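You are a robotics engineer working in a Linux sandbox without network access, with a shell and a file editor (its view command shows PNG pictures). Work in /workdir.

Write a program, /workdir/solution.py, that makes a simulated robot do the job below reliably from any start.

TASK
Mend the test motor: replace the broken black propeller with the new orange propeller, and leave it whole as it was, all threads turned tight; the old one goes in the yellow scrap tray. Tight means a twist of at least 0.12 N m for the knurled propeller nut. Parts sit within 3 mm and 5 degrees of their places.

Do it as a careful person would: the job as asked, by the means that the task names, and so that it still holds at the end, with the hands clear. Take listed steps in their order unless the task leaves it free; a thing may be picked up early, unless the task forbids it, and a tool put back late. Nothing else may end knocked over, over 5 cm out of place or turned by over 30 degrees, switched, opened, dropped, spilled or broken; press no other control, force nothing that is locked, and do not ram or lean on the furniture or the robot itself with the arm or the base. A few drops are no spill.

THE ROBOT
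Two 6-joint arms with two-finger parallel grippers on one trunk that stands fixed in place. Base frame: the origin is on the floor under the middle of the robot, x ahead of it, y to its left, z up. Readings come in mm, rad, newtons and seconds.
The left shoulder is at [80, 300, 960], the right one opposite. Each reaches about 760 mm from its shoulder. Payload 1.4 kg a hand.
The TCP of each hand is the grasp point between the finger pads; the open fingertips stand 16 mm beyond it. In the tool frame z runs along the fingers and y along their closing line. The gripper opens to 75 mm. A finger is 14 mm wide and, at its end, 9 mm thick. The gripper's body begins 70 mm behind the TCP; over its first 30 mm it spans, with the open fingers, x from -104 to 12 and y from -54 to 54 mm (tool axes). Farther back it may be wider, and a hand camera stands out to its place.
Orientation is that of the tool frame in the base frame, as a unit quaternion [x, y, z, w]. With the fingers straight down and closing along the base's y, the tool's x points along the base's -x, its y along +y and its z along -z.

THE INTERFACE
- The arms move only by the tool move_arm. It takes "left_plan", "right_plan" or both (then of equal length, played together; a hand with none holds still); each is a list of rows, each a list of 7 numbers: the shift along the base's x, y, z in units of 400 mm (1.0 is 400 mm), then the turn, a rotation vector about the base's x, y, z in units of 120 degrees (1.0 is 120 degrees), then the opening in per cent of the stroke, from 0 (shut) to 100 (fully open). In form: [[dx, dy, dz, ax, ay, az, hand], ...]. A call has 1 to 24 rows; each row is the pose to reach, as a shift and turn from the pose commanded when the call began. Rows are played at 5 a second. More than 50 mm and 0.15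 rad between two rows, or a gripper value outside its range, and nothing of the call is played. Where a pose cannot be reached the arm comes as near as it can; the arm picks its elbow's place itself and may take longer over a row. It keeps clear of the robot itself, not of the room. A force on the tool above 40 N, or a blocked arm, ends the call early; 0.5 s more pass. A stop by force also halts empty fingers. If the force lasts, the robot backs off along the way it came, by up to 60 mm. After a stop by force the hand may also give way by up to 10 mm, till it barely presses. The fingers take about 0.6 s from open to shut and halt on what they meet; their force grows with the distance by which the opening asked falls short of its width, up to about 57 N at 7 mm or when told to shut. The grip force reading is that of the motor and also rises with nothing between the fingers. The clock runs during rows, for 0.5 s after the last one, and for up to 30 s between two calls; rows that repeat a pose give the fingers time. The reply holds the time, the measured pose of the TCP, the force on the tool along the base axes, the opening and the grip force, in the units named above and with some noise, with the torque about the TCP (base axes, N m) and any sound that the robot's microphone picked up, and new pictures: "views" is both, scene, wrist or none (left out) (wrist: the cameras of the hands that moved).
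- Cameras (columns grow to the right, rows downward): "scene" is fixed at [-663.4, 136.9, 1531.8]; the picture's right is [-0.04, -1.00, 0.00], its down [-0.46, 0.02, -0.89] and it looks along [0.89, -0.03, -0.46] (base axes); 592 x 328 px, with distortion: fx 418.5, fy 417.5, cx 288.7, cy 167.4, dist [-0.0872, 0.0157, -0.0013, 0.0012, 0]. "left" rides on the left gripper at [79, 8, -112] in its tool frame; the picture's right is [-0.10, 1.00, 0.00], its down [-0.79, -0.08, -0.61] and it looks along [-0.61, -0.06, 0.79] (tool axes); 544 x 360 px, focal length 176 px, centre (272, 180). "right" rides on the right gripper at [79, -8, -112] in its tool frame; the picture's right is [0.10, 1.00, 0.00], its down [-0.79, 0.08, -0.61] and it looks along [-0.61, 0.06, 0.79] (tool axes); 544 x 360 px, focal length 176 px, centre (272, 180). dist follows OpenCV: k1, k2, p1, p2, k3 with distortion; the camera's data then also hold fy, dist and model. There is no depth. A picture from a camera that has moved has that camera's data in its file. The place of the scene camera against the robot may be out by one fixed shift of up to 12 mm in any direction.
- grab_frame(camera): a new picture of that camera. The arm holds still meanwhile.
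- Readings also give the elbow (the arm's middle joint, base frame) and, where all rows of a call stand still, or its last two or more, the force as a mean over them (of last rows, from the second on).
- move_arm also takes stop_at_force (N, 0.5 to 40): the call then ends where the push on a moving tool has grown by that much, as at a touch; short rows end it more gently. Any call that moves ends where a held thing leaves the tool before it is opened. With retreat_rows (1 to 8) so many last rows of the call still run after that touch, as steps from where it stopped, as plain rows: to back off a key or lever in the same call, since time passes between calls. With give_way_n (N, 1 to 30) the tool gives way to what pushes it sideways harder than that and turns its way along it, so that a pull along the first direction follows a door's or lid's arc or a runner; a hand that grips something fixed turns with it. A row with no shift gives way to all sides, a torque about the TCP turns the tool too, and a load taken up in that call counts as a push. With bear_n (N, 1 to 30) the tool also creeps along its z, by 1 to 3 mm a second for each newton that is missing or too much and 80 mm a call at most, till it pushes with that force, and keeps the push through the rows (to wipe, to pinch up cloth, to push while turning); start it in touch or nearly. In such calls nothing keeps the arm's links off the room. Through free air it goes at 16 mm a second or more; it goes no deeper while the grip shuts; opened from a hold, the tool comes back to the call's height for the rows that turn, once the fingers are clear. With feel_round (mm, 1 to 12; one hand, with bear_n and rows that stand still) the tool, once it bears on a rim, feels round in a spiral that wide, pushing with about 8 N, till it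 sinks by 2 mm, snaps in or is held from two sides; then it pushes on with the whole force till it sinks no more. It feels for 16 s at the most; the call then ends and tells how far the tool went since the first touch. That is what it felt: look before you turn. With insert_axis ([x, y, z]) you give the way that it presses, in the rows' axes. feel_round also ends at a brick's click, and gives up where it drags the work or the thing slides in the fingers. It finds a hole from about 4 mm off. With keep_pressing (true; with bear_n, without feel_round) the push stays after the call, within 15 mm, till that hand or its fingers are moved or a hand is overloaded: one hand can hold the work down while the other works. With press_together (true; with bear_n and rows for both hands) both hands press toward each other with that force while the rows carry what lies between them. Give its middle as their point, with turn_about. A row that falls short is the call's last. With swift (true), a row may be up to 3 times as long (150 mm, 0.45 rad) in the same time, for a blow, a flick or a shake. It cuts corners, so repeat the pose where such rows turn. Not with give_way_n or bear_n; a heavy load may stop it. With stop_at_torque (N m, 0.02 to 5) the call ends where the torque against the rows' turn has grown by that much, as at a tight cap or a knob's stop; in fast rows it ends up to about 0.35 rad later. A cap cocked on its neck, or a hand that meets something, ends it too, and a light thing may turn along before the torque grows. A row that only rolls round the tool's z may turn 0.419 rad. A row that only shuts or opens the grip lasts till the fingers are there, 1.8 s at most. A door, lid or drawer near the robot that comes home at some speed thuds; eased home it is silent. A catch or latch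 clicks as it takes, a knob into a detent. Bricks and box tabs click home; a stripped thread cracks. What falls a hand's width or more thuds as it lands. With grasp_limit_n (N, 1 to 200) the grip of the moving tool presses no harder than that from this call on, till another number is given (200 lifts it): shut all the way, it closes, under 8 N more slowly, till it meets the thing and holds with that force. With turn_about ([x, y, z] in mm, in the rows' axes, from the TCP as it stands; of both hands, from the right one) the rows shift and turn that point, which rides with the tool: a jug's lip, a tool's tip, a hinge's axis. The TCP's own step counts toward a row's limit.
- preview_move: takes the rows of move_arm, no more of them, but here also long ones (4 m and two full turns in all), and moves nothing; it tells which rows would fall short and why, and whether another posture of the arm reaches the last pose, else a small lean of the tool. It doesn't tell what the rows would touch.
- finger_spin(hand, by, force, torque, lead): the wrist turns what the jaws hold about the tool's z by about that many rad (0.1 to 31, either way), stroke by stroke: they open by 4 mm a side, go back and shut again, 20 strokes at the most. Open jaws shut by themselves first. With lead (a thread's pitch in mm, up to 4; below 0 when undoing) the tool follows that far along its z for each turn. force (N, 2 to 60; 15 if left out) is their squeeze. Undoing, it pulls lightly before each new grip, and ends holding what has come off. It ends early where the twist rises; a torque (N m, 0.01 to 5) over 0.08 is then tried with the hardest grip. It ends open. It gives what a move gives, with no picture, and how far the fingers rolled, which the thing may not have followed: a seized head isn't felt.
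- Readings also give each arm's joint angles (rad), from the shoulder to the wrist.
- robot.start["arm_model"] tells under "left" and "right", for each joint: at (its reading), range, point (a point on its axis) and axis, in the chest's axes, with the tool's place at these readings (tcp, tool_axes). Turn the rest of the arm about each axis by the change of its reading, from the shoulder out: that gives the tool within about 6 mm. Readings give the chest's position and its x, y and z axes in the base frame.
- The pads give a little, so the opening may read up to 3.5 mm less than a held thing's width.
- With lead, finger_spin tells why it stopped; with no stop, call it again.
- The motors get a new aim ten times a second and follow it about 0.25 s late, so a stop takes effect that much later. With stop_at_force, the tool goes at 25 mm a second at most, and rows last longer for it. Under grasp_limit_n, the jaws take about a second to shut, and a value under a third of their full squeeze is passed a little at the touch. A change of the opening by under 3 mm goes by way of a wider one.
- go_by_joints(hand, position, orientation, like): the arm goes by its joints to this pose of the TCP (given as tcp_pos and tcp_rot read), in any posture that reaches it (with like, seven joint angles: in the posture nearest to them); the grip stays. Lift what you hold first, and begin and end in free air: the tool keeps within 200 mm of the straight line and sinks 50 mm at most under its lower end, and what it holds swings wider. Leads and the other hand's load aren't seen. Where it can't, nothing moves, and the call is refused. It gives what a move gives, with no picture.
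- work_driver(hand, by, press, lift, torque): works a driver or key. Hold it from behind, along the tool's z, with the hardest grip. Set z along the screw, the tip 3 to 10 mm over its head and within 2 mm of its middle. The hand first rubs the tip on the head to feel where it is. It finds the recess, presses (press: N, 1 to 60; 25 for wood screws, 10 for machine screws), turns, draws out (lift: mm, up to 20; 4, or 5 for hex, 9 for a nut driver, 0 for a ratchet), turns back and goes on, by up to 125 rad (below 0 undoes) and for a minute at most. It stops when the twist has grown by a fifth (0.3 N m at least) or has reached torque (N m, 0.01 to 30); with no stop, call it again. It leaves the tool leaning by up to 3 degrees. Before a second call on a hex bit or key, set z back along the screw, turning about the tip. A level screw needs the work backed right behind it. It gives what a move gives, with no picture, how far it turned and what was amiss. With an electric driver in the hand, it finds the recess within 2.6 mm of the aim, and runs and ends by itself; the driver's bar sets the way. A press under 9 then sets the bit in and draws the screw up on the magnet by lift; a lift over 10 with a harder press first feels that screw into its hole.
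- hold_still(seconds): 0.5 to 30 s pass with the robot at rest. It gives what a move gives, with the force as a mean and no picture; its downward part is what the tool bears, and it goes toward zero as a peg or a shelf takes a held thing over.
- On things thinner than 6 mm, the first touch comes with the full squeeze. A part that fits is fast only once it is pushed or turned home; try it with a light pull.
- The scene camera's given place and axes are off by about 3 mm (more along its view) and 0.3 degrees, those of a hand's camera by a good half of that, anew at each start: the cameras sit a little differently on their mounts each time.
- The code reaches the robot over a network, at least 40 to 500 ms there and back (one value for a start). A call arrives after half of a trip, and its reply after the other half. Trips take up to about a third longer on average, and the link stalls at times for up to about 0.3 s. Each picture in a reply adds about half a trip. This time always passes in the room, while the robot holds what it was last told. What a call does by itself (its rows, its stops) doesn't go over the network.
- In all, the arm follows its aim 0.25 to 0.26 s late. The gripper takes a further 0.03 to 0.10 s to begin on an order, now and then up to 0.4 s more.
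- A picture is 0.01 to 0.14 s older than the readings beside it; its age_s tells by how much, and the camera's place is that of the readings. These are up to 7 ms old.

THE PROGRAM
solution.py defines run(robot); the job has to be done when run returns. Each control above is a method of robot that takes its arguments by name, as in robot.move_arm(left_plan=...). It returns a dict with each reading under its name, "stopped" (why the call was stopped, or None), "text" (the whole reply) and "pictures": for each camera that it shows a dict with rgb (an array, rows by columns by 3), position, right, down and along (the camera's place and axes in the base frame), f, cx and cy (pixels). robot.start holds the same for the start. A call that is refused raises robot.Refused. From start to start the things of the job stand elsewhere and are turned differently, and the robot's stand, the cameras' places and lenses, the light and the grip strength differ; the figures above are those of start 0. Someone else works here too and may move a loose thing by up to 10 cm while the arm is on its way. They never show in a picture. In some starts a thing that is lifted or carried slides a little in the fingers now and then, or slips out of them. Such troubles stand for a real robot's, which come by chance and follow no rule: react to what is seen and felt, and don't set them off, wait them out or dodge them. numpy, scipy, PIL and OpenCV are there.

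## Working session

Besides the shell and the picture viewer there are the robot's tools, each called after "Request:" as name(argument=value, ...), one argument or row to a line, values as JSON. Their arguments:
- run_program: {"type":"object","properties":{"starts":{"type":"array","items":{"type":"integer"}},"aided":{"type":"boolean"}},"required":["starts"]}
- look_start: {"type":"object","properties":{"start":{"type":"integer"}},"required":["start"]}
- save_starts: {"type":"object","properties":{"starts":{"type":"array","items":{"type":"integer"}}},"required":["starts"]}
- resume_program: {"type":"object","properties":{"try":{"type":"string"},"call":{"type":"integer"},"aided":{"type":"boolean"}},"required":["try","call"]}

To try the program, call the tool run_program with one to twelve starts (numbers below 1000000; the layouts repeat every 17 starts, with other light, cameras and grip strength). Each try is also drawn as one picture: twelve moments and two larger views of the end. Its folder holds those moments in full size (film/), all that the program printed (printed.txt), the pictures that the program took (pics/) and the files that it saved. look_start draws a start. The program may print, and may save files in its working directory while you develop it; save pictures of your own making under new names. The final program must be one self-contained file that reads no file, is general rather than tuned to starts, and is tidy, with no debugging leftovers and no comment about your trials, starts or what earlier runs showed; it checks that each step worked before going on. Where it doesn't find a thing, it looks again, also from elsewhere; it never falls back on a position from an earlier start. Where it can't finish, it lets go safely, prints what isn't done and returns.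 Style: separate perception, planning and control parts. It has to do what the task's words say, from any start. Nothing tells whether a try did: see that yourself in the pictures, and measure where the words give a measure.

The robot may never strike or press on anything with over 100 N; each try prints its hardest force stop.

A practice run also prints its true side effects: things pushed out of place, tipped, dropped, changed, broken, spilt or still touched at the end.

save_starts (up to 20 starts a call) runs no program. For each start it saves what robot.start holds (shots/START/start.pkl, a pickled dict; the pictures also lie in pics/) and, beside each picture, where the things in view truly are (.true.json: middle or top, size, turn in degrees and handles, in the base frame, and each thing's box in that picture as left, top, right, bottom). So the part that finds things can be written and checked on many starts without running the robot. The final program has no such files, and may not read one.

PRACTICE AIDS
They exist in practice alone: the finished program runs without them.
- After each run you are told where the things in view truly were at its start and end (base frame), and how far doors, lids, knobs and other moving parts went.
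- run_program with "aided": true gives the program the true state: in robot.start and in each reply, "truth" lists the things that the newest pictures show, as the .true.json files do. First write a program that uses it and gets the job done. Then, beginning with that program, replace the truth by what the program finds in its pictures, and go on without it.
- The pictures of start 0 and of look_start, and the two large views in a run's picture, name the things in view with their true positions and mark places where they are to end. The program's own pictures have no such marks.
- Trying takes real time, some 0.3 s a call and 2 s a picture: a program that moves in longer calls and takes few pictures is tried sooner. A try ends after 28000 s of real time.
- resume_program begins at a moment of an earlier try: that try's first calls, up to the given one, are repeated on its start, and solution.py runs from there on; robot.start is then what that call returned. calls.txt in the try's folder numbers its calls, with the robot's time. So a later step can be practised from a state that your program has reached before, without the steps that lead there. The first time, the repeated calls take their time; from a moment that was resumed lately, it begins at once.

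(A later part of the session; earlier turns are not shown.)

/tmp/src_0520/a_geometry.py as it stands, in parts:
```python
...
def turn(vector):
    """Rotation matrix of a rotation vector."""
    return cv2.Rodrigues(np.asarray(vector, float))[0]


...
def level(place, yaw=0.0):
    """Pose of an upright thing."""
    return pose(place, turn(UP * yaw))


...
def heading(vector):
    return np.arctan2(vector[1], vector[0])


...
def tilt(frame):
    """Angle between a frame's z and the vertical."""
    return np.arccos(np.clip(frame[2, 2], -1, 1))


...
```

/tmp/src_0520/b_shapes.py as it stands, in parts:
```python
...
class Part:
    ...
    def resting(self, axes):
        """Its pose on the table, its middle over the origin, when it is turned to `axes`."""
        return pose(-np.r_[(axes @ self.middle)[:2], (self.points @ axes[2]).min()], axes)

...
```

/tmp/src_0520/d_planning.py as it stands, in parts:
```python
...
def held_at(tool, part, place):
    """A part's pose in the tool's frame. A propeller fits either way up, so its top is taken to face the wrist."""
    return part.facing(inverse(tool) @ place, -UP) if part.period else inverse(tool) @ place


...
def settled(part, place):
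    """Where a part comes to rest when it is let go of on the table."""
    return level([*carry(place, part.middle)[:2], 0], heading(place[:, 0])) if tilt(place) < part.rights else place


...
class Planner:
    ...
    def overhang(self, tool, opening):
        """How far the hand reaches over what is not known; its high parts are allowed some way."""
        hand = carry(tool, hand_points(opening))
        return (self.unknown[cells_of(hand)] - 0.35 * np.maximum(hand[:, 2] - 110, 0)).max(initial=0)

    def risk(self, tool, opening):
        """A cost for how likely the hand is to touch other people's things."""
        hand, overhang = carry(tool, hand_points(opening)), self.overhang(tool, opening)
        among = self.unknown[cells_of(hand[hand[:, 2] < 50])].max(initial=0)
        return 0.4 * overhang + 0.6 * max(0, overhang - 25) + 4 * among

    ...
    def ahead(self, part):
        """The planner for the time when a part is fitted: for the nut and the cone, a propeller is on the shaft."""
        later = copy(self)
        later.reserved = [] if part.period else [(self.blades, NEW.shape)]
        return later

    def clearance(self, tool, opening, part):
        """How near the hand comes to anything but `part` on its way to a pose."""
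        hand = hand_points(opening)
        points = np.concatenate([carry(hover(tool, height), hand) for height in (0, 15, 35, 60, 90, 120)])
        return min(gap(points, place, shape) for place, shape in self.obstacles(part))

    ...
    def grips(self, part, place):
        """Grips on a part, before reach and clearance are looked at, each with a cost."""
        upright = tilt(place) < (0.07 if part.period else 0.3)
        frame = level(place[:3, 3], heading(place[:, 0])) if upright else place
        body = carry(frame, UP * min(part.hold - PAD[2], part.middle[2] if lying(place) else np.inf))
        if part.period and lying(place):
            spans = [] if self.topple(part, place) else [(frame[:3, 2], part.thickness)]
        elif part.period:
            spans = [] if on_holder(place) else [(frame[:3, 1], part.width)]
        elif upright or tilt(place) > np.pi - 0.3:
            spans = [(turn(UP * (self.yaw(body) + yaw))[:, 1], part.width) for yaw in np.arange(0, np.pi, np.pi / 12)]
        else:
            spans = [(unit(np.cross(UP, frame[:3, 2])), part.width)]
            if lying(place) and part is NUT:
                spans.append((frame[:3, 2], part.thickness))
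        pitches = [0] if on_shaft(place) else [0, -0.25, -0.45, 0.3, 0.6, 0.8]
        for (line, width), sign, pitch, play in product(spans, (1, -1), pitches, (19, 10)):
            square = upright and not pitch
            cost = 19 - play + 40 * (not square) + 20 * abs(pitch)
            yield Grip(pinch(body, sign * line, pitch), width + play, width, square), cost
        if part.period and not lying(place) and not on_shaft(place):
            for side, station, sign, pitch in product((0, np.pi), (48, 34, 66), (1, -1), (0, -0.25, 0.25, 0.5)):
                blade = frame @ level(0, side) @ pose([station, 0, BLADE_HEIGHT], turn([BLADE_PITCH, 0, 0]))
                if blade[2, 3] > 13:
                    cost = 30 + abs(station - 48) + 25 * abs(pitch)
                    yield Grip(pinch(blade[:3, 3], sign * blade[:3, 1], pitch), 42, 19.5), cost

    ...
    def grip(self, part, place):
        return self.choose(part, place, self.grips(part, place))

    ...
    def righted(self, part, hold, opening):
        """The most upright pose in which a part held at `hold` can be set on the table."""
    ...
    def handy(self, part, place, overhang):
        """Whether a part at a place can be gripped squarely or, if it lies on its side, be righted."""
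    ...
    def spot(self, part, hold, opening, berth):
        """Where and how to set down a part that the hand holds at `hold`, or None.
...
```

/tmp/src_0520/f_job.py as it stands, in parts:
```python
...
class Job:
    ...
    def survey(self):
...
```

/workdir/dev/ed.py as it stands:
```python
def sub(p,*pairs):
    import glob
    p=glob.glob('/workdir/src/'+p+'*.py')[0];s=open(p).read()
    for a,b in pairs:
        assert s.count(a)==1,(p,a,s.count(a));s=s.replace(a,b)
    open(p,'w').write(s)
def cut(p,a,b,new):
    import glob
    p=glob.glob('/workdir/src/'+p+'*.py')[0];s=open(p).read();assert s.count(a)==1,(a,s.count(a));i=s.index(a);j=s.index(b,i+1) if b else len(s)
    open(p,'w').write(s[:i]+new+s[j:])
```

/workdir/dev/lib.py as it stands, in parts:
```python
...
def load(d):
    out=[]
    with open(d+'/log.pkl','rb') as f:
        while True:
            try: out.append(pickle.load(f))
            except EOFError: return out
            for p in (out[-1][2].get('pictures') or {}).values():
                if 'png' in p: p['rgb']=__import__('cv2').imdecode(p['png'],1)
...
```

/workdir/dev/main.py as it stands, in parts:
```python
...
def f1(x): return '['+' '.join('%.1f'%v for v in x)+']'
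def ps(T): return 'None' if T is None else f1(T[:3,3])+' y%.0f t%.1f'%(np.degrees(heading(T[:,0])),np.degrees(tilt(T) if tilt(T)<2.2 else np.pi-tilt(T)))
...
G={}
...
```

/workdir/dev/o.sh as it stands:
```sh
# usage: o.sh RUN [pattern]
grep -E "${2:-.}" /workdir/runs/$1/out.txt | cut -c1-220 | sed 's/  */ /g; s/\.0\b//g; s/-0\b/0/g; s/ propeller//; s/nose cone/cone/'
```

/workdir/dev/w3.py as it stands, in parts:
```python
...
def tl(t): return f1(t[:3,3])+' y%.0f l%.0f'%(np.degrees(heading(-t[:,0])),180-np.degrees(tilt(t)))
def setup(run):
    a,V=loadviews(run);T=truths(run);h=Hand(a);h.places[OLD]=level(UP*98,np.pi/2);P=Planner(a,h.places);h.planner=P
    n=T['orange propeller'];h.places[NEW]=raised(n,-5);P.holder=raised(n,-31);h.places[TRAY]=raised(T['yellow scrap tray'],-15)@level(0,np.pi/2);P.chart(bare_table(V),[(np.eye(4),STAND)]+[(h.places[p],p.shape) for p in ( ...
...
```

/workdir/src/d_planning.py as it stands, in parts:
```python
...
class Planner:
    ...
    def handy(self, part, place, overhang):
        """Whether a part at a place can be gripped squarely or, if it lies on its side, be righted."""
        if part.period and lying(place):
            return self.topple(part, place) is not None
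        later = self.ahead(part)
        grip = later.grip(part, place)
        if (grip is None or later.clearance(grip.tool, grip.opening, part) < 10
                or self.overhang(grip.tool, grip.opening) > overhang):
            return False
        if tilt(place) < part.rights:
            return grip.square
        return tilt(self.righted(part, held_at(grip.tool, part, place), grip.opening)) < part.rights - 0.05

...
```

```bash
cd /workdir; cat dev/w3.py | head -70; ls runs/049_start67 | head; ls runs/049_start67/pics | wc -l; sh dev/o.sh 049_start67 "." | awk '$1>=336 && $1<=385' | head -40; sh dev/o.sh 049_start67 "." | awk '$1>=700 && $1<=720' | head -40
```

```text
"""offline grips for awkward places"""
from w1 import *
from main import ps,f1
def tl(t): return f1(t[:3,3])+' y%.0f l%.0f'%(np.degrees(heading(-t[:,0])),180-np.degrees(tilt(t)))
def setup(run):
    a,V=loadviews(run);T=truths(run);h=Hand(a);h.places[OLD]=level(UP*98,np.pi/2);P=Planner(a,h.places);h.planner=P
    n=T['orange propeller'];h.places[NEW]=raised(n,-5);P.holder=raised(n,-31);h.places[TRAY]=raised(T['yellow scrap tray'],-15)@level(0,np.pi/2);P.chart(bare_table(V),[(np.eye(4),STAND)]+[(h.places[p],p.shape) for p in (OLD,NEW,TRAY)],35);return h,P
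if __name__=='__main__':
  rng=np.random.default_rng(1)
  for run in sys.argv[1:]:
    h,P=setup('../runs/024_start'+run);del h.places[CONE]
    for part in (NUT,CONE,NEW):
        if part is NEW: h.places.pop(OLD,0)
        bad=[];n=0
        while n<10:
            ly=rng.random()<(0.3 if part.period else 0.6);p=level([*rng.uniform(-90,90,2),0],rng.uniform(-3.2,3.2))
            if rng.random()<0.3: p=level([*P.holder[:2,3],0])@level(p[:3,3]*0.6,heading(p[:,0]))
            if abs(p[0,3])<50 and abs(p[1,3])<60: p=raised(p,7.3)
            p=p@part.resting(turn([part.topple*ly,0,0]));pts=carry(p,part.points)
            if part.period: pts=carry(p,np.c_[np.arange(-100,101,4.),np.zeros(51),np.full(51,6)])
            g=min(gap(pts,np.eye(4),STAND[2:]),gap(pts,P.holder,HOLDER),gap(pts,np.eye(4),[BASE]) if p[2,3]-part.resting(p[:3,:3])[2,3]<1 else 99)
            if g<(6 if part.period else 0.5) or g>15 or np.abs(p[:2,3]).max()<25: continue
            n+=1;h.places[part]=p;G=P.grip(part,p)
            if G is None:
                t=time.time();G=P.shove(part,p);bad.append('%s%s%s(%ds)'%(f1(p[:2,3]),'L'*ly,'+' if G else '!!',time.time()-t))
        del h.places[part];print(run,part.name,len(bad),*bad)
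calls.txt
film
film.png
log.pkl
out.txt
pics
printed.txt
search_15.pkl
search_184.pkl
search_212.pkl
250
 338 847 MISSES cone [44.3 -63.4 27.8] y145 t106.1 TRUE [56 -47 2] y119 t104
 348 867 FOUND cone [15.2 -115.4 21.8] y129 t108.7 TRUE [31 -102 -6] y110 t109 1 2 views 1.00
 353 883 sees cone [15.5 -115 21.9] y128 t108.5 TRUE [31 -102 -6] y110 t109
 356 886 sees cone [15.2 -115.2 22] y128 t108.3 TRUE [31 -102 -6] y110 t109
 359 891 took cone [20.6 -109.6 27.8] y-142 t0.4 askew op 32.9
 362 896 hold [7.5 0 5.6] d [1 0.3 0.2 0.2 0.1 0] at [14.4 -114.5 65.1] y129 t108.4 TRUE [31 -101 37] y107 t109
 362 896 spot cone [8.1 -167.9 22.2] y-180 t108.9
 366 934 (no stand)
 366 934 hold [7.3 0.2 5.4] d [0.2 0.3 0.1 0.3 0 0] at [8 -168.4 57.2] y-180 t108.5 TRUE [8 -147 29] y159 t110
 379 959 FOUND cone [5.3 -166.8 22.1] y179 t108.2 TRUE [6 -146 -6] y160 t109 1 2 views 1.00
 384 976 sees orange [48.1 -26 8] y46 t2.5 TRUE [48 -25 7.5] y-133 t0
 700 1539 screw 0.23 M 0.17 lag 25 z 127.2 op 21.9 [-2.3, 0.2, 2.3]
 701 1540 screw 0.23 M 0.35 lag 39 z 126.7 op 22.5 [-4, 0.8, 1.5]
 705 1545 seated nut TRUE [0 0 109] y-22 t0
 705 1545 STEP 6 put the cone back
 711 1560 sees cone [5.7 -166.6 22.1] y179 t108.8 TRUE [6 -146 -6] y160 t109
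 714 1564 (no stand)
 714 1564 sees cone [5.6 -166.4 22] y179 t109 TRUE [6 -146 -6] y160 t109
 717 1568 took cone [6.5 -156.9 30] y90 t0.7 askew op 33
 720 1574 hold [-9.5 0.1 8.2] d [-1 0.2 0.2 0.5 0.1 0] at [6.9 -166 66.2] y179 t109.4 TRUE [7 -146 37] y161 t108
 720 1574 spot cone [-16.3 -155.9 22.2] y179 t108.9
```

```bash
cd /workdir; cat src/b_shapes.py
```

```text
# =============================================================================
# What the things look like
# =============================================================================

# A shape is a list of convex pieces, the later ones in front. `cue` names the
# colour that fades at a piece's outline; a piece without one only hides others.
# A `line` is an open outline, given point by point.
Piece = namedtuple("Piece", "points cue line", defaults=(None, False))


@dataclass(eq=False)
class Part:
    """A loose thing. Its origin is the middle of its underside."""

    name: str
    shape: list
    colour: str
    period: float = 0.0     # the turn after which it looks the same; 0 if it is round
    width: float = 0.0      # between the fingers
    hold: float = 0.0       # height of the TCP over its underside
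    seat: float = 0.0       # height of its underside on the motor
    squeeze: float = 25.0   # grip force in N
    topple: float = 0.0     # its tilt when it lies on its side
    rights: float = 0.0     # the tilt from which it falls back upright
    thickness: float = 0.0  # between its faces, if it looks the same either way up

    @cached_property
    def points(self):
        return np.concatenate([piece.points for piece in self.shape])

    @cached_property
    def middle(self):
        return UP * self.points[:, 2].max() / 2

    def yaws(self, step):
        """The yaws at which it looks different when upright."""
        return np.arange(0, max(self.period, step / 2), step)

    def resting(self, axes):
        """Its pose on the table, its middle over the origin, when it is turned to `axes`."""
        return pose(-np.r_[(axes @ self.middle)[:2], (self.points @ axes[2]).min()], axes)

    def facing(self, place, direction):
        """Of the poses that look like `place`, one whose top is toward a direction."""
        if self.thickness and place[:3, 2] @ direction < 0:
            return place @ pose(UP * self.thickness, turn([np.pi, 0, 0]))
        return place


def propeller(cue, short=np.inf):
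    """A propeller with its blades along x; the one toward -x may be broken off `short`."""
    stations = np.array([9, 16, 28, 42, 58, 74, 88, 97, 102.3])
    chords = np.array([4.8, 6.3, 8.9, 10.15, 9.87, 8.2, 5.86, 3.77, 2.0])
    pitch = np.interp(stations, [9, 45, 101], [0.51, BLADE_PITCH, 0.2])
    across = np.c_[0 * chords, chords * np.cos(pitch), chords * np.sin(pitch)]
    blade = np.concatenate([np.outer(stations, [1, 0, 0]) + UP * BLADE_HEIGHT + edge * across for edge in (-1, 1)])
    return [Piece(blade, cue), Piece(blade[blade[:, 0] <= short] * [-1, -1, 1], cue),
            Piece(lathe((8.85, 0), (8.85, 11)), cue),
            Piece(box(7, 11, -3, 3, 3, 8)), Piece(box(-11, -7, -3, 3, 3, 8))]


TABLE_HEIGHT = 740.0
BASE_HEIGHT = 7.3
SHAFT_TOP = 128.0
NUT_TOP = 121.0
THREAD_TOP = 115.0
THREAD_PITCH = 1.0
HOLDER_FOOT = 12.0
HOLDER_HEIGHT = 26.0
TRAY_FLOOR = 4.0
BLADE_PITCH = 0.32
BLADE_HEIGHT = 5.35
FINGERTIP = 17.0
FULL_OPENING = 75.0

LABEL = Piece(box(-46, -33.5, -34.9, 34.9, BASE_HEIGHT, BASE_HEIGHT), "yellow")
STAND = [
    Piece(box(-50, 50, -60, 60, BASE_HEIGHT, BASE_HEIGHT), "bright"),
    LABEL,
    *[Piece(box(x - 3, x + 3, y - 3, y + 3, 6, 46)) for x in (-22, 22) for y in (-22, 22)],
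    Piece(box(-27.3, 27.9, -27.6, 27.6, 44.4, 47.7), "dark"),
    Piece(box(22, 52, -17, 17, 20, 58)),
    Piece(lathe((21, 50), (21, 84), (8, 92))),
    Piece(lathe((11.3, 92), (11.3, 98))),
    Piece(lathe((3.15, 98), (3.15, SHAFT_TOP))),
]
BASE = Piece(box(-50, 50, -60, 60, -10, BASE_HEIGHT))
HOLDER = [Piece(box(-40, 40, -25, 25, -10, HOLDER_FOOT)), Piece(lathe((9, HOLDER_FOOT), (9, HOLDER_HEIGHT), (3, 39)))]
ROBOT_FRONT = [Piece(box(-200, 178, -450, 450, 770, 870))]
TRAY_WALLS = [Piece(box(*span, 0, 30)) for span in ((-126, 126, -50, -43), (-126, 126, 43, 50),
                                                    (-126, -120, -50, 50), (120, 126, -50, 50))]

CONE = Part("nose cone", [Piece(lathe((17.3, 0.4), (17.2, 16), (15.3, 24), (12.9, 30), (9.8, 35),
                                      (6.5, 39), (4.1, 41), (0.5, 42)), "red")],
            "red", width=34.5, hold=20.0, seat=110.0, squeeze=45.0, topple=1.9, rights=0.68)
NUT = Part("nut", [Piece(lathe((10.7, 0), (11.5, 0.8), (11.5, 11.2), (10.7, 12)), "brass")],
           "brass", width=23.0, hold=19.5, seat=109.0, squeeze=40.0, topple=1.57, rights=0.87, thickness=12.0)
HUB = dict(width=17.7, hold=19.8, seat=98.0, topple=1.47, rights=0.8, thickness=11.0)
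OLD = Part("black propeller", propeller("dark", short=80), "dark", 2 * np.pi, **HUB)
NEW = Part("orange propeller", propeller("orange"), "orange", np.pi, **HUB)
TRAY = Part("scrap tray", [Piece(np.concatenate([
    lathe((10, z), count=16) + [x * (length - 10), y * (width - 10), 0]
    for length, width, z in ((125, 45.5, 0), (125.5, 49.6, 30)) for x in (-1, 1) for y in (-1, 1)]), "yellow")],
    "yellow", np.pi)

# The left hand's fingers as its camera sees them when fully open, in the tool frame.
FINGER_OUTLINES = (
    np.array([[6.0, -62.22, -54.78], [6.23, -58.19, -45.98], [6.29, -50.15, -27.28],
              [6.1, -43.95, -10.97], [6.16, -42.4, -0.91], [5.94, -40.88, 8.97],
              [5.2, -40.1, 15.17], [3.08, -39.01, 17.09], [-0.05, -38.53, 16.45],
              [-4.49, -37.6, 13.64], [-17.26, -37.86, 1.67], [-26.92, -37.86, -13.06],
              [-35.49, -37.74, -26.09], [-44.86, -37.57, -41.12]]),
    np.array([[6.39, 60.37, -61.57], [6.22, 59.54, -49.4], [6.03, 51.41, -29.84],
              [6.06, 44.26, -12.79], [5.87, 42.4, -0.93], [5.58, 40.82, 8.84],
              [4.76, 40.45, 15.04], [3.47, 38.61, 17.56], [-0.08, 37.92, 16.66],
              [-4.01, 37.01, 12.17], [-15.57, 36.77, -2.18], [-21.94, 36.93, -11.89],
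              [-27.51, 37.07, -20.5], [-34.87, 37.13, -32.92]]),
)


def finger_outlines(side, opening):
    mirror = [1, 1 if side == "left" else -1, 1]
    return [(points + [0, sign * (opening - FULL_OPENING) / 2, 0]) * mirror
            for points, sign in zip(FINGER_OUTLINES, (-1, 1))]


@lru_cache(maxsize=None)
def hand_points(opening):
    """Points all over the fingers, the hand, its camera and the wrist, in the tool frame."""
    depths = np.array([FINGERTIP, 11, 3, -6, -16, -26, -34, -42])
    backs = np.interp(-depths, [-FINGERTIP, 6, 26, 42], [-4, -25, -52, -85])
    thicknesses = np.interp(-depths, [-FINGERTIP, 11, 42], [2, 7, 20])
    fingers = [(x, side * (opening / 2 + out), z) for z, back, thickness in zip(depths, backs, thicknesses)
               for x in np.arange(6, back - 5, -10) for out in (0, thickness) for side in (-1, 1)]
    blocks = [np.mgrid[-104:12:9j, -62:62:9j, -88:-48:4j], np.mgrid[-78:-8:6j, -35:35:6j, -160:-100:5j],
              np.mgrid[10:94:7j, -24:24:4j, -132:-102:3j], np.mgrid[-99:11:8j, -55:55:8j, -280:-175:6j]]
    return np.concatenate([fingers] + [block.reshape(3, -1).T for block in blocks])


def placed(frame, shape):
    return [piece._replace(points=carry(frame, piece.points)) for piece in shape]


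def gap(points, frame, shape):
    """The least distance from some points to the boxes round a shape's pieces; below 0 inside one."""
    points, least = carry(inverse(frame), points), np.inf
    for piece in shape:
        beyond = np.maximum(piece.points.min(0) - points, points - piece.points.max(0))
        least = min(least, (norm(np.maximum(beyond, 0)) + np.minimum(beyond.max(-1), 0)).min())
    return least


def ground(point):
    """The height of the table or of the stand's base under a point."""
    return BASE_HEIGHT * (np.abs(point[..., :2]) < BASE.points[:, :2].max(0) + 2).all(-1)


def plain(shape):
    return [piece._replace(cue=None) for piece in shape]
```

```bash
cd /workdir/dev; cat w1.py | head -40; cat > x1.py <<'E'
from w3 import *
h,P=setup('../runs/049_start67')
del h.places[OLD]; h.places[NEW]=level(UP*98,np.pi/2);h.places[NUT]=level(UP*109)
print('yaw',np.degrees(P.yaw()),'shoulder',f1(h.arm.shoulder))
for a in range(0,360,45):
  p=level([6,-146,0],np.radians(a))@CONE.resting(turn([CONE.topple,0,0]))
  h.places[CONE]=p
  t=time.time();G=P.grip(CONE,p)
  if G is None: print(a,'none');continue
  hold=held_at(G.tool,CONE,p)
  print(a,'axis',round(np.degrees(heading(p[:,2]))),tl(G.tool),'righted %.2f'%tilt(P.righted(CONE,hold,G.opening)),'risk %.0f'%P.risk(G.tool,G.opening),'%.1fs'%(time.time()-t))
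E
python x1.py
```

```text
from core import *
import time
def loadviews(run):
    D=pickle.load(open(run+'/views.pkl','rb'));V=[]
    for rgb,f,c,h,cam,q in D['views']:
        v=View(dict(rgb=rgb,f=f,cx=c[0]+.5,cy=c[1]+.5),cam);v.hidden=h;v.joints=q;V.append(v)
    a=Arm.__new__(Arm);a.__dict__.update(D['arm']);a.wrist_stop=np.inf;return a,V
def truths(run):
    L=load(run);T={}
    for n,kw,r in L:
        for t in r.get('truth') or []: T[t['name']]=t
    c=T['red nose cone'];S=inverse(level([*c['centre'][:2],740],np.radians(T['broken black propeller']['yaw']+90)))
    return {k:S@level(t['centre'],np.radians(t['yaw'])) for k,t in T.items() if 'centre' in t}
if __name__=='__main__':
  ims=[]
  for run in sorted(glob.glob('../runs/024_*')):
    a,V=loadviews(run);T=truths(run);t0=time.time();o=run[-7:]
    for part,name,rests in((NEW,'orange propeller',[level(UP*26),level(0)]),(TRAY,'yellow scrap tray',[level(0)])):
        m=search(V,part,rests)
        if m.pose is None: o+=' NONE';continue
        e=carry(m.pose,part.middle)-T[name][:3,3];o+=' | %.2f %s %.1f'%(m.score,e.round(1),np.degrees(wrap(heading(m.pose[:,0])-heading(T[name][:,0])+(np.pi/2 if part is TRAY else 0),np.pi)))
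        o+=str(np.array([recognise(v,part,m.pose,spread(2,2,2,.01,.01,.02)).score for v in V]))
    print(o,'%.1fs'%(time.time()-t0))
    b=bare_table(V);L=[v.from_above(v.rgb,0) for v in V];im=sum(l*s[...,None] for l,s in L)/np.maximum(sum(s for l,s in L),1)[...,None]
    im=np.ascontiguousarray(im[...,::-1].astype(np.uint8));cs,_=cv2.findContours(b.astype(np.uint8),cv2.RETR_LIST,cv2.CHAIN_APPROX_NONE);cv2.drawContours(im,cs,-1,(0,255,0),1)
    ims.append(label(np.ascontiguousarray(im[::-1,::-1][50:330]),run[-7:]))
  sheet(ims,4)Traceback (most recent call last):
  File "/workdir/dev/x1.py", line 2, in <module>
    h,P=setup('../runs/049_start67')
        ~~~~~^^^^^^^^^^^^^^^^^^^^^^^
  File "/workdir/dev/w3.py", line 6, in setup
    a,V=loadviews(run);T=truths(run);h=Hand(a);h.places[OLD]=level(UP*98,np.pi/2);P=Planner(a,h.places);h.planner=P
        ~~~~~~~~~^^^^^
  File "/workdir/dev/w1.py", line 4, in loadviews
    D=pickle.load(open(run+'/views.pkl','rb'));V=[]
                  ~~~~^^^^^^^^^^^^^^^^^^^^^^^
FileNotFoundError: [Errno 2] No such file or directory: '../runs/049_start67/views.pkl'
```

```bash
cd /workdir/dev; ls ../runs/049_start67; cat main.py | head -150; cat rp.py replay.py | head -80
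```

```text
calls.txt
film
film.png
log.pkl
out.txt
pics
printed.txt
search_15.pkl
search_184.pkl
search_212.pkl
search_214.pkl
search_266.pkl
search_288.pkl
search_291.pkl
search_293.pkl
search_295.pkl
search_302.pkl
search_310.pkl
search_313.pkl
search_320.pkl
search_328.pkl
search_331.pkl
search_348.pkl
search_379.pkl
search_419.pkl
search_736.pkl
solution.py
"""dev driver: traces the job, saves it after each step, and resumes from a saved state"""
from core import *
import core,contextlib,os,traceback,io,time
from lib import Log
PARTS={p.name:p for p in(CONE,NUT,OLD,NEW,TRAY)}
def f1(x): return '['+' '.join('%.1f'%v for v in x)+']'
def ps(T): return 'None' if T is None else f1(T[:3,3])+' y%.0f t%.1f'%(np.degrees(heading(T[:,0])),np.degrees(tilt(T) if tilt(T)<2.2 else np.pi-tilt(T)))
class P(pickle.Pickler):
    def persistent_id(s,o):
        if isinstance(o,Part): return o.name
        if isinstance(o,Log): return 'robot'
        if isinstance(o,dict) and 'pictures' in o: return 'reply'
def unpickle(path,robot):
    class U(pickle.Unpickler):
        def persistent_load(s,k): return robot if k=='robot' else robot.start if k=='reply' else PARTS[k]
    return U(open(path,'rb')).load()
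def key(r): return '%.1f_%.1f_%.1f'%(r['t'],r['left_tcp_pos'][0],r['right_tcp_pos'][0])
G={}
def say(*a): print('%4d %4.0f'%(G['base']+G['robot'].n,G['robot'].last['t']),*a,flush=True)
def save(tag):
    with open('ck_%s.pkl'%key(G['robot'].last),'wb') as f: P(f).dump((G['job'],G['step'],G['base']+G['robot'].n,G.get('S')))
    say('SAVED',tag)
NAMES={'red nose cone':CONE,'knurled propeller nut':NUT,'broken black propeller':OLD,'orange propeller':NEW}
def truth(part):
    for t in G['robot'].last.get('truth') or []:
        if NAMES.get(t['name']) is part and 'centre' in t and G.get('S') is not None:
            c=carry(G['S'],t['centre'])-part.middle;return ' TRUE %s y%.0f t%d'%(f1(c),t['yaw']+np.degrees(heading(G['S'][:,0])),t['tilt'])
    return ''
def slim(v): return dict(rgb=v.rgb,camera=v.camera,f=v.focal,c=v.centre,hidden=v.hidden,stand=v.shows_stand)
def wrapm(cls,name,after,before=None):
    f=getattr(cls,name)
    def g(s,*a,**k):
        n=G['robot'].n;b=before(s,*a,**k) if before else None;r=f(s,*a,**k);after(s,r,G['robot'].n-n,b,*a,**k);return r
    setattr(cls,name,g)
def trace():
    if G.get('traced'): return
    G['traced']=1
    def sent(s,r,n,b,*a,**k):
        h=[l for l in s.reply['text'].split('\n') if l.startswith('heard')]
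        if h: say(' ',*h)
    wrapm(Arm,'send',sent)
    wrapm(Arm,'settle',lambda s,r,n,b,*a,**k:(not r or n>9) and say('  settle',r,n))
    wrapm(Arm,'screw',lambda s,r,n,b,*a,**k:s.stroke==0 and say('  screw %.2f M %.2f lag %.0f z %.1f op %.1f'%(a[1],s.twist,(s.aim-s.joints)[5]*1e3,s.tool[2,3],s.opening),s.reply[s.side+'_contact_force']))
    wrapm(Hand,'look',lambda s,r,n,b:r.shows_stand or say('  (no stand)'))
    wrapm(Hand,'sees',lambda s,r,n,b,v,p:say(' sees' if r else ' MISSES',p.name,ps(s.places[p]),truth(p)))
    wrapm(Hand,'seek',lambda s,r,n,b,p,*a:say(' FOUND',p.name,ps(s.places[p]),truth(p),G.get('n'),G.get('last')),lambda s,p,*a:G.update(n=0))
    wrapm(Hand,'measure_hold',lambda s,r,n,b:say(' hold',f1(s.hold[:3,3]),'d',f1(twist(inverse(b)@s.hold)*[1,1,1,57,57,57]),'at',ps(s.arm.tool@s.hold),truth(s.held)),lambda s:s.hold)
    wrapm(Hand,'take_hold',lambda s,r,n,b,p,g:say(' took',p.name,ps(s.arm.tool),'square' if g.square else 'askew','op',s.arm.opening))
    wrapm(Hand,'push_down',lambda s,r,n,b,t,h:say(' push',h,'->',ps(s.arm.tool@s.hold),s.arm.reply[s.arm.side+'_contact_force']))
    wrapm(Hand,'aim_at_shaft',lambda s,r,n,b,p:say(' aimed',f1(p[:3,3]),ps(s.arm.tool@s.hold)))
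    wrapm(Hand,'sees_seated',lambda s,r,n,b,p:say(' seated' if r else ' NOT SEATED',p.name,truth(p)))
    
    S=core.search
    def search(views,part,others,*a):
        M=S(views,part,others,*a);m=best(M)
        if True:
            with open('search_%d.pkl'%(G['base']+G['robot'].n),'wb') as f: pickle.dump((part.name,[slim(v) for v in views],truth(part),G['job'].hand.places.get(part),[Piece(*p) for p in others] and [tuple(p) for p in others]),f)
        G['n']=G.get('n',0)+1;G['last']='%d views %.2f'%(len(views),m.score);return M
    core.search=search
    wrapm(Planner,'shove',lambda s,r,n,b,p,*a:say(' shove',p.name,r and ps(r.tool)+f1(r.shift)))
    wrapm(Planner,'spot',lambda s,r,n,b,p,*a:say(' spot',p.name,ps(r)))
def drive(robot,stop=99,patch=None):
  with open('out.txt','w') as f, contextlib.redirect_stdout(f):
    start=robot.start;robot=Log(robot);G.update(robot=robot,base=0,step=0,S=None);trace()
    ck=glob.glob('/workdir/runs/*/ck_%s.pkl'%key(start)) if start['t']>0 else []
    if ck: job,G['step'],G['base'],G['S']=unpickle(sorted(ck)[0],robot)
    else:
        job=Job(robot);T={t['name']:t for t in start.get('truth') or []}
        if 'red nose cone' in T: G['S']=inverse(level([*T['red nose cone']['centre'][:2],740],np.radians(T['red nose cone']['yaw']+90)))
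    G['job']=job
    if patch and patch(job): return
    steps=job.steps()
    try:
        while G['step']<min(stop,len(steps)):
            name,step=steps[G['step']];say('STEP',G['step'],name)
            if not job.attempt(step): say('FAILED');break
            G['step']+=1
        if stop>=99: job.finish()
    except Exception: say(traceback.format_exc());return
    say('END')
def run(robot): drive(robot)
"""rp.py RUN [last]: replay a log against the present code, to see that it runs; stops where the calls differ"""
from main import *
import os
L=load('../runs/'+sys.argv[1]);last=int(sys.argv[2]) if len(sys.argv)>2 else 9999
class Refused(Exception): pass
class Rp:
    start=L[0][2];Refused=Refused;i=0
    def __getattr__(s,name):
        def f(**kw):
            s.i+=1
            if s.i>min(last,len(L)-1): raise SystemExit('end')
            for j in range(s.i,min(s.i+12,len(L))):
                n,k,r=L[j]
                if bool(k.get('views'))==bool(kw.get('views')) and n==name and ('grasp_limit_n' in k)==('grasp_limit_n' in kw): s.i=j;return r
                if k.get('views') or 'grasp_limit_n' in k: break
            s.i-=1;return L[s.i][2]
        return f
os.makedirs('/tmp/rp',exist_ok=True);os.chdir('/tmp/rp');drive(Rp())
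"""replay a logged run with the present code and dump every sees/measure_hold case"""
import sys,os
sys.path.insert(0,'/workdir/dev')
import main
from main import *
class Fake:
    Refused=KeyError
    def __init__(s,d): s.L=load(d);s.start=s.L[0][2];s.i=0
    def __getattr__(s,n):
        def f(**k):
            s.i+=1;return s.L[s.i][2]
        return f
def true(part):
    for t in G['robot'].last.get('truth') or []:
        if NAMES.get(t['name']) is part and 'centre' in t: return carry(G['S'],t['centre'])-part.middle
cases=[]
def slim(v): return dict(rgb=v.rgb,camera=v.camera,f=v.focal,c=v.centre,hidden=v.hidden,stand=v.shows_stand)
wrapm(Hand,'sees',lambda s,r,n,b,v,p:cases.append(('sees',G['robot'].n,p.name,slim(v),b,s.arm.tool,true(p))),lambda s,v,p:s.places[p].copy())
wrapm(Hand,'measure_hold',lambda s,r,n,b:cases.append(('hold',G['robot'].n,s.held.name,slim(r),s.arm.tool@b,s.arm.tool,true(s.held))),lambda s:s.hold)
run=sys.argv[1];os.makedirs('/tmp/rp'+run,exist_ok=True);os.chdir('/tmp/rp'+run)
drive(Fake('/workdir/runs/'+run));pickle.dump(cases,open('/workdir/dev/cases_%s.pkl'%run,'wb'));print(run,len(cases));os.system('tail -2 out.txt')
```

View /workdir/runs/049_start67/film.png

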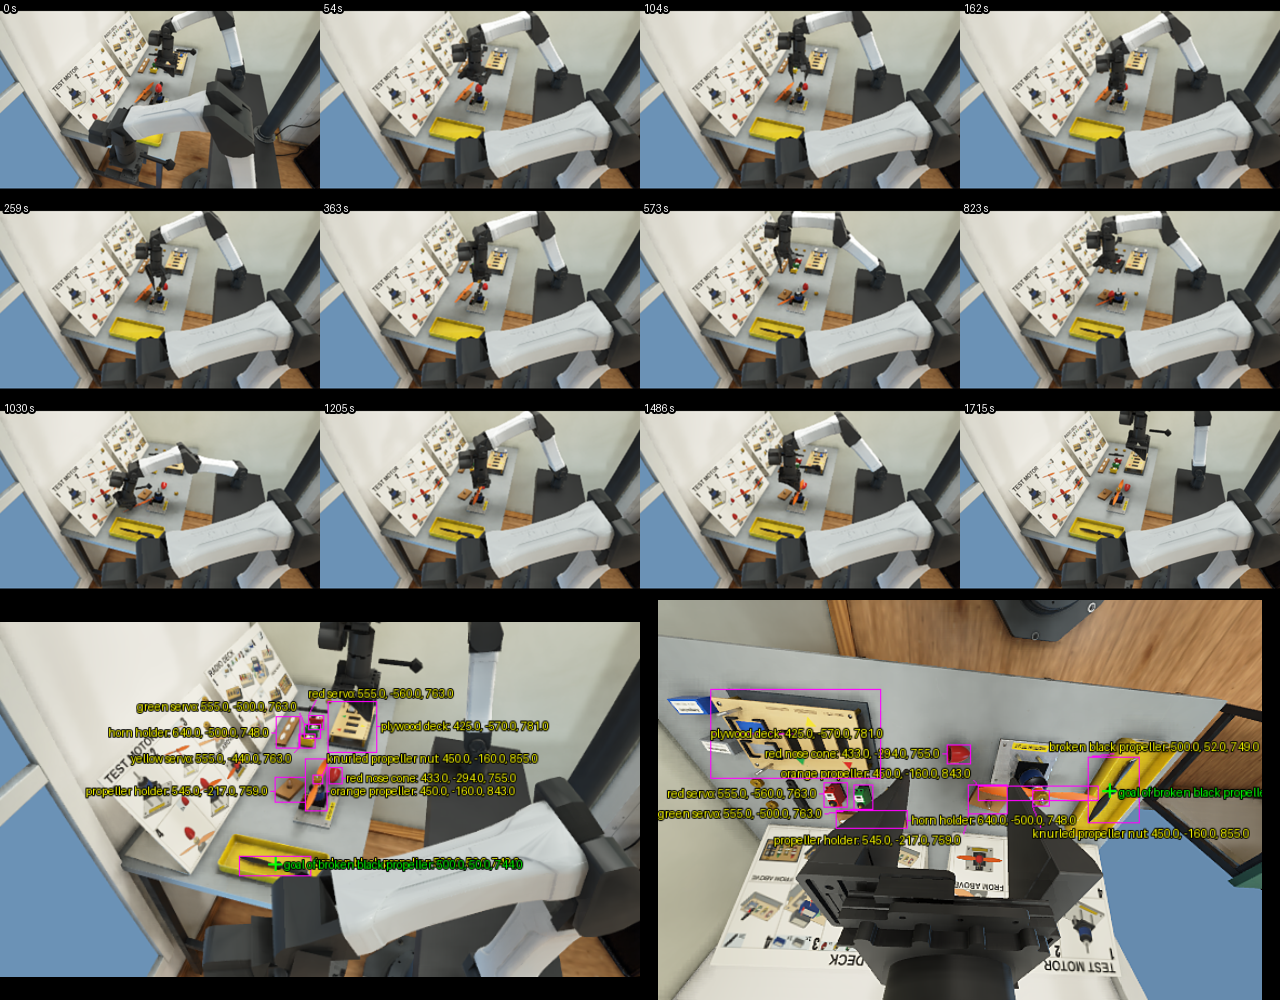

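```bash
cd /workdir/dev; cat > rs.py <<'E'
"""state after the survey of a logged run"""
from main import *
from w3 import tl
import os
def state(run):
    L=load('/workdir/runs/'+run)
    class Rp:
        start=L[0][2];Refused=KeyError;i=0
        def __getattr__(s,name):
            def f(**kw):
                s.i+=1;return L[s.i][2]
            return f
    job=Job(Rp());job.survey();return job.hand,job.hand.planner
E
cat > x1.py <<'E'
from rs import *
h,P=state('049_start67')
del h.places[OLD]; h.places[NEW]=level(UP*98,np.pi/2);h.places[NUT]=level(UP*109)
print('yaw',np.degrees(P.yaw()),'shoulder',f1(h.arm.shoulder))
for a in range(0,360,45):
  p=level([6,-146,0],np.radians(a))@CONE.resting(turn([CONE.topple,0,0]))
  h.places[CONE]=p
  t=time.time();G=P.grip(CONE,p)
  if G is None: print(a,'none');continue
  hold=held_at(G.tool,CONE,p)
  print(a,'axis',round(np.degrees(heading(p[:,2]))),tl(G.tool),'righted %.2f'%tilt(P.righted(CONE,hold,G.opening)),'risk %.0f'%P.risk(G.tool,G.opening),'%.1fs'%(time.time()-t))
  t=time.time();s=P.spot(CONE,hold,G.opening,25);print('    spot',ps(s),'axis',round(np.degrees(heading(s[:,2]))),P.handy(CONE,settled(CONE,s),30),'%.1fs'%(time.time()-t))
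E
time python x1.py
```

```text
yaw 18.911432542409568 shoulder [-390.0 -133.6 179.1]
0 axis -90 [6.0 -138.5 28.6] y-90 l17 righted 0.64 risk 2 1.1s
    spot [-67.2 -183.9 10.0] y15 t36.7 axis -75 True 9.5s
45 axis -45 [1.3 -142.6 27.8] y-41 l28 righted 0.48 risk 2 0.7s
    spot [-76.9 -186.3 7.6] y1 t27.5 axis -85 True 10.8s
90 none
135 none
180 axis 90 [6.0 -156.4 29.0] y-90 l0 righted 1.28 risk 1 1.1s
    spot [-16.0 -155.9 22.2] y180 t108.9 axis 90 False 154.1s
225 axis 135 [11.6 -151.6 28.7] y-45 l14 righted 1.04 risk 0 0.8s
    spot [-52.0 -167.9 22.2] y180 t108.9 axis 90 False 180.8s
270 axis 180 [18.8 -146.0 28.7] y-0 l14 righted 1.52 risk 0 1.5s
    spot [-16.0 -155.9 22.2] y-180 t108.9 axis 90 False 151.0s
315 none
real	8m55.496s
user	8m42.565s
sys	0m0.790s
```

```bash
cd /workdir; sh dev/o.sh 049_start59 "." | awk '$1>=195 && $1<=326' | head -50; echo; sh dev/o.sh 049_start59 "." | awk '$1>=720' | head -50
```

```text
 197 417 hold [0.8 0 19.5] d [0.5 0 0.2 0 0 0.3] at [0.6 0.2 146.2] y90 t0.3 TRUE [0 10 145.5] y-90 t1
 200 425 DROP black [20.3 207.5 145.2] y0 t30
 201 426 heard: thud
 214 447 FOUND black [25.5 224.8 25.9] y166 t84 TRUE [34 237 7.5] y175 t84 1 2 views 0.69
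 218 465 sees black [20.3 233.6 25.9] y171 t83.4 TRUE [34 237 7.5] y175 t84
 221 468 sees black [20.4 233.1 25.9] y172 t83.2 TRUE [34 237 7.5] y175 t84
 229 478 settle False 7
 231 481 shove black [75.1 227.5 45.7] y163 t36.5[-21.6 -27.5 0]
 237 527 sees black [27.5 236.4 26] y168 t83.8 TRUE [37 241 7.5] y174 t84
 240 531 (no stand)
 240 531 sees black [27.4 238.6 26] y168 t84.5 TRUE [37 241 7.5] y174 t84
 254 556 FOUND black [26.9 225.8 4.5] y4 t2.2 TRUE [36 226 3.5] y-175 t0 1 2 views 0.97
 258 576 sees black [24.5 227.5 6.8] y4 t2.3 TRUE [36 226 3.5] y-175 t0
 261 579 sees black [23.5 227.9 7.1] y4 t2.3 TRUE [36 226 3.5] y-175 t0
 264 584 took black [18.8 226.1 27.3] y-179 t32.4 askew op 17
 267 589 hold [6.4 0.9 19.5] d [0 0.1 0.4 0.1 0 0.2] at [12.4 225.9 45.4] y4 t2.4 TRUE [25 224 41.5] y-175 t1
 271 598 hold [5.1 -1 22.2] d [2.5 0 -1.7 0.8 -1.1 0.2] at [43.3 209.5 86.6] y1 t3.9 TRUE [50 209 85.5] y-178 t3
 271 598 sees scrap tray [51.1 206.6 2.3] y-1 t1.7 
 273 603 hold [4.3 -1.1 24.5] d [1.9 0.1 -1.6 0.8 0.4 0] at [41.2 207.8 50.5] y-1 t1.6 TRUE [48 206 51.5] y-180 t1
 273 603 sees scrap tray [52.3 207.4 1.9] y-1 t1.7 
 279 615 sees scrap tray [51.8 205.5 1.1] y-1 t1.5 
 279 615 sees black [36.7 204.5 6] y-1 t0.4 TRUE [48 204 3.5] y179 t0
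 279 615 STEP 4 fit the new
 284 630 sees orange [100.9 43.6 24.9] y77 t1.6 TRUE [101 44 25.5] y-102 t0
 287 633 (no stand)
 287 633 sees orange [99.5 43.6 25.5] y77 t1.6 TRUE [101 44 25.5] y-102 t0
 291 639 took orange [111.8 87.1 42.7] y-101 t31.8 askew op 0.1
 297 652 MISSES orange [99.5 43.6 25.5] y77 t1.6 TRUE [103 42 25.5] y-82 t0
 300 656 MISSES orange [99.5 43.6 25.5] y77 t1.6 TRUE [103 42 25.5] y-82 t0
 304 663 took orange [91.1 11.3 45.2] y-109 t26.4 askew op 0
 308 670 MISSES orange [99.5 43.6 25.5] y77 t1.6 TRUE [109 45 25.5] y-89 t0
 311 673 MISSES orange [99.5 43.6 25.5] y77 t1.6 TRUE [109 45 25.5] y-89 t0
 314 679 took orange [92.3 13.3 40.9] y-109 t25.6 askew op 0.1
 324 699 FOUND orange [104.2 44.6 26] y110 t0 TRUE [106 52 25.5] y-70 t0 1 2 views 0.96

Mishap: slip.
Mishap: the arm was stopped (stopped in row 10 (right hand): the held thing left the tool; the commanded pose is now the measured one).
Mishap: slip.
Mishap: slip.
 723 1434 FOUND cone [12.1 -134.2 -1.7] y-7 t0.7 TRUE [12 -134 0] y150 t0 1 2 views 1.00
 728 1450 sees cone [12.3 -134.8 -1.7] y-7 t0.2 TRUE [12 -134 0] y150 t0
 731 1454 sees cone [12.4 -135.3 -1.7] y-8 t0.3 TRUE [12 -134 0] y150 t0
 737 1461 took cone [13.1 -135.1 17.3] y137 t0.9 square op 33.5
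 740 1466 hold [0.7 0 18.9] d [0.2 0.1 0.1 0.3 0.4 0] at [11.2 -135.3 40.2] y-8 t0.6 TRUE [11 -135 42] y149 t0
 744 1473 hold [1.1 0 18.9] d [0.2 0.2 0 0 0.2 0] at [-1.7 1.2 148.8] y0 t0.5 TRUE [-3 1 150] y157 t1
 746 1476 hold [1 0 18.9] d [0 0.1 0 0.1 0.2 0] at [0.3 0.1 126.2] y0 t0.3 TRUE [-1 0 128] y157 t1
 747 1478 aimed [0 0 125] [0.4 0.2 126] y0 t0.3
 748 1480 push 114 -> [0.2 0.2 115.2] y0 t0.1 [0.5, 0.2, 0.2]
 749 1483 push 107 -> [0.9 0.1 108.7] y0 t0.1 [0, 0.8, 4.1]
 750 1485 push 102 -> [0.7 0 108.7] y0 t0.2 [1.5, 1.1, 4.9]
 751 1487 push 97 -> [0.3 0.8 108.3] y0 t0.2 [2.7, 0.8, 7.6]
 752 1490 push 91 -> [0.5 1.8 108] y0 t0.7 [0.7, 0.3, 9.3]
 753 1494 push 84 -> [0.6 2.3 107.9] y0 t1.4 [2.1, 0.1, 12.6]
Mishap: the cone does not snap home.
 756 1500 hold [1.1 0.1 18.9] d [0 0.1 0 0.1 0.1 0] at [-2.3 1.6 151.4] y0 t1.6 TRUE [-4 1 153] y157 t2
 756 1500 spot cone [32 -136 0.4] y15 t0
 760 1509 hold [1.1 0 18.8] d [0 0.1 0.1 0.2 0 0] at [33.4 -138.8 36.9] y15 t0.5 TRUE [32 -139 39] y155 t2
 768 1521 sees cone [31.2 -135.9 0.1] y16 t0.3 TRUE [31 -135 0] y155 t0
 773 1530 sees cone [31.3 -135.9 0.2] y16 t0.6 TRUE [31 -135 0] y155 t0
 776 1534 sees cone [31.2 -136 0.3] y15 t0.6 TRUE [31 -135 0] y155 t0
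 781 1541 took cone [31.1 -136 19.8] y166 t0.6 square op 33.5
 784 1546 hold [0 0 20] d [0.1 0 0 0.2 0.1 0] at [30.2 -136.4 44.3] y16 t0.1 TRUE [30 -136 45] y156 t1
 788 1553 hold [0.2 0 20.1] d [0.2 0.1 0 0 0 0] at [-1.2 3.1 144.8] y0 t0.4 TRUE [-2 3 145] y141 t1
 790 1556 hold [0.1 0.1 20.1] d [0.2 0 0 0 0.1 0] at [0.2 1.8 130.4] y0 t0.4 TRUE [0 2 131] y140 t1
 791 1558 aimed [0 0 125] [0.1 0.4 125.2] y0 t0.3
 792 1560 push 114 -> [0.3 0.2 112.4] y0 t0.2 [0.9, 0.8, 0.6]
 793 1562 heard: snap
 793 1562 push 107 -> [0.1 0.5 109.5] y0 t0.2 [0.7, 0.7, 4.7]
 794 1564 push 102 -> [0.3 0.4 109.3] y0 t0.2 [2.1, 2.4, 6.2]
 798 1569 seated cone TRUE [0 0 110] y141 t0
 802 1577 END
```

```bash
cd /workdir/dev; cat > x2.py <<'E'
from rs import *
h,P=state('049_start67')
del h.places[OLD]; h.places[NEW]=level(UP*98,np.pi/2);h.places[NUT]=level(UP*109)
L=P.ahead(CONE)
for xy in ((-16,-156),(-70,-170),(-90,-110),(40,-170),(-90,100)):
 o=''
 for a in range(-90,90,30):
  p=level([*xy,0],np.radians(a))@CONE.resting(turn([CONE.topple,0,0]))
  h.places[CONE]=p
  G=L.grip(CONE,p)
  o+=' | ax%d '%round(np.degrees(heading(p[:,2])))
  if G is None: o+='none';continue
  hold=held_at(G.tool,CONE,p)
  o+='r%.2f c%.0f o%.0f'%(tilt(P.righted(CONE,hold,G.opening)),L.clearance(G.tool,G.opening,CONE),P.overhang(G.tool,G.opening))
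 print(xy,o,flush=True)
E
time timeout 120 python x2.py
```

```text
(-16, -156)  | ax-180 r1.04 c0 o0 | ax-150 none | ax-120 r0.64 c40 o10 | ax-90 r0.64 c41 o2 | ax-60 r0.64 c30 o14 | ax-30 r0.52 c9 o4
(-70, -170)  | ax-180 r0.84 c7 o62 | ax-150 r0.84 c12 o54 | ax-120 r0.84 c14 o12 | ax-90 r0.64 c58 o12 | ax-60 r0.92 c25 o0 | ax-30 r0.40 c28 o8
(-90, -110)  | ax-180 r0.84 c10 o81 | ax-150 r0.84 c9 o76 | ax-120 r0.84 c0 o32 | ax-90 r0.36 c29 o34 | ax-60 r0.36 c12 o26 | ax-30 r1.40 c10 o92
(40, -170)  | ax-180 r0.84 c6 o0 | ax-150 r0.84 c12 o0 | ax-120 r0.64 c33 o10 | ax-90 r0.92 c25 o2 | ax-60 r0.64 c47 o10 | ax-30 r0.92 c26 o9
(-90, 100)  | ax-180 r0.84 c10 o80 | ax-150 r0.84 c2 o74 | ax-120 r0.84 c7 o32 | ax-90 r0.36 c1 o7 | ax-60 r1.04 c4 o46 | ax-30 r1.28 c24 o74
real	0m35.361s
user	0m35.093s
sys	0m0.464s
```

```bash
cd /workdir/dev; python - <<'E'
from ed import *
sub('d',("[0, -0.25, -0.45, 0.3, 0.6, 0.8]","[0, -0.25, -0.45, 0.3, 0.45, 0.6, 0.8]"))
E
grep -n "0.45, 0.6" ../src/d_planning.py; time timeout 120 python x2.py
```

```text
148:        pitches = [0] if on_shaft(place) else [0, -0.25, -0.45, 0.3, 0.45, 0.6, 0.8]
(-16, -156)  | ax-180 r1.04 c0 o0 | ax-150 none | ax-120 r0.64 c40 o10 | ax-90 r0.52 c52 o30 | ax-60 r0.64 c30 o14 | ax-30 r0.52 c11 o0
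(-70, -170)  | ax-180 r0.84 c7 o62 | ax-150 r0.84 c12 o54 | ax-120 r0.84 c14 o12 | ax-90 r0.64 c58 o12 | ax-60 r0.92 c25 o0 | ax-30 r0.40 c28 o8
(-90, -110)  | ax-180 r0.84 c10 o81 | ax-150 r0.84 c9 o76 | ax-120 r0.84 c0 o32 | ax-90 r0.52 c23 o8 | ax-60 r0.36 c12 o26 | ax-30 r1.40 c10 o92
(40, -170)  | ax-180 r0.84 c6 o0 | ax-150 r0.84 c12 o0 | ax-120 r0.64 c33 o10 | ax-90 r0.92 c25 o2 | ax-60 r0.64 c47 o10 | ax-30 r0.92 c26 o9
(-90, 100)  | ax-180 r0.84 c10 o80 | ax-150 r0.84 c2 o74 | ax-120 r0.84 c7 o32 | ax-90 r0.36 c1 o7 | ax-60 r1.04 c4 o46 | ax-30 r1.28 c24 o74
real	0m53.277s
user	0m52.960s
sys	0m0.581s
```

```bash
cd /workdir; for r in runs/03[5-9]_* runs/04*_*; do [ -f $r/out.txt ] && sh dev/o.sh $(basename $r) "spot (nose|nut)|FOUND (nose|nut)" | awk -v r=$(basename $r) '{if(p){print r, prev, "=>", $4,$9,$10,$15; p=0} if($3=="spot"){t=substr($9,2)+0; if(t>15){p=1; prev=$4" "$9}}}'; done | head -60
```

```text
040_start12 cone t108.9 => cone t105.8 TRUE t109
040_start12 cone t108.9 => cone t105.5 TRUE t109
040_start12 cone t108.9 => cone t106 TRUE t109
040_start12 cone t108.9 => cone t105.5 TRUE t109
040_start12 cone t108.9 => cone t105.9 TRUE t109
040_start12 cone t108.9 => cone t105.7 TRUE t109
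040_start12 cone t108.9 => cone t106 TRUE t109
040_start12 cone t108.9 => cone t106.4 TRUE t109
040_start12 cone t108.9 => cone t105.1 TRUE t109
040_start12 cone t41.3 => cone t109.1 TRUE t109
040_start12 cone t108.9 => cone t109.2 TRUE t109
040_start16 cone t20.6 => cone t1.1 TRUE t0
040_start16 cone t108.9 => cone t109.1 TRUE t109
040_start16 cone t36.7 => cone t1.2 TRUE t0
040_start7 cone t108.9 => cone t107.1 TRUE t109
040_start7 cone t20.6 => cone t0.3 TRUE t0
040_start7 cone t36.7 => cone t1.2 TRUE t0
042_start17 nut t22.9 => nut t0.7 TRUE t180
042_start23 cone t29.8 => cone t1.4 TRUE t0
044_start120 nut t110 => nut t90.2 TRUE t90
044_start120 nut t22.9 => nut t1.8 TRUE t180
044_start120 nut t110 => nut t88.9 TRUE t90
044_start22 nut t110 => nut t89.4 TRUE t90
044_start22 nut t32.1 => nut t2.3 TRUE t180
044_start22 nut t110 => nut t89 TRUE t90
044_start22 nut t32.1 => nut t3 TRUE t0
044_start28 nut t29.8 => nut t1.4 TRUE t0
044_start29 nut t98.5 => nut t92 TRUE t90
045_start29 nut t110 => nut t92.4 TRUE t90
045_start29 nut t25.2 => nut t0.5 TRUE t180
045_start29 nut t110 => nut t92 TRUE t90
045_start29 nut t22.9 => nut t0.4 TRUE t0
045_start45 cone t108.9 => cone t105.4 TRUE t109
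045_start46 nut t90 => nut t1.1 TRUE t0
048_start52 nut t36.7 => nut t0.4 TRUE t180
048_start52 nut t110 => nut t89.3 TRUE t90
048_start52 nut t36.7 => nut t0.4 TRUE t0
048_start54 nut t29.8 => nut t1 TRUE t0
049_start58 nut t90.1 => nut t89.1 TRUE t90
049_start58 nut t29.8 => nut t2 TRUE t180
049_start58 nut t110 => nut t89.4 TRUE t90
049_start58 nut t39 => nut t0.2 TRUE t0
049_start58 cone t108.9 => cone t106.8 TRUE t109
049_start58 cone t20.6 => cone t2 TRUE t0
049_start62 cone t108.9 => cone t106.7 TRUE t109
049_start62 cone t20.6 => cone t2.3 TRUE t0
049_start64 cone t20.6 => cone t107.9 TRUE t109
049_start64 cone t20.6 => cone t1.5 TRUE t0
049_start67 cone t108.9 => cone t108.2 TRUE t109
049_start67 cone t108.9 => cone t108.4 TRUE t109
049_start69 cone t36.7 => cone t1.4 TRUE t0
```

```bash
cd /workdir/dev; python - <<'E'
from ed import *
sub('d',("[0, -0.25, -0.45, 0.3, 0.45, 0.6, 0.8]","[0, -0.25, -0.45, 0.3, 0.6, 0.8]"),("< part.rights - 0.05","< part.rights - 0.02"))
E
sed -i 's/range(0,360,45)/(180,225,270)/' x1.py; time timeout 200 python x1.py
```

```text
real	3m20.032s
user	3m10.464s
sys	0m0.713s
```

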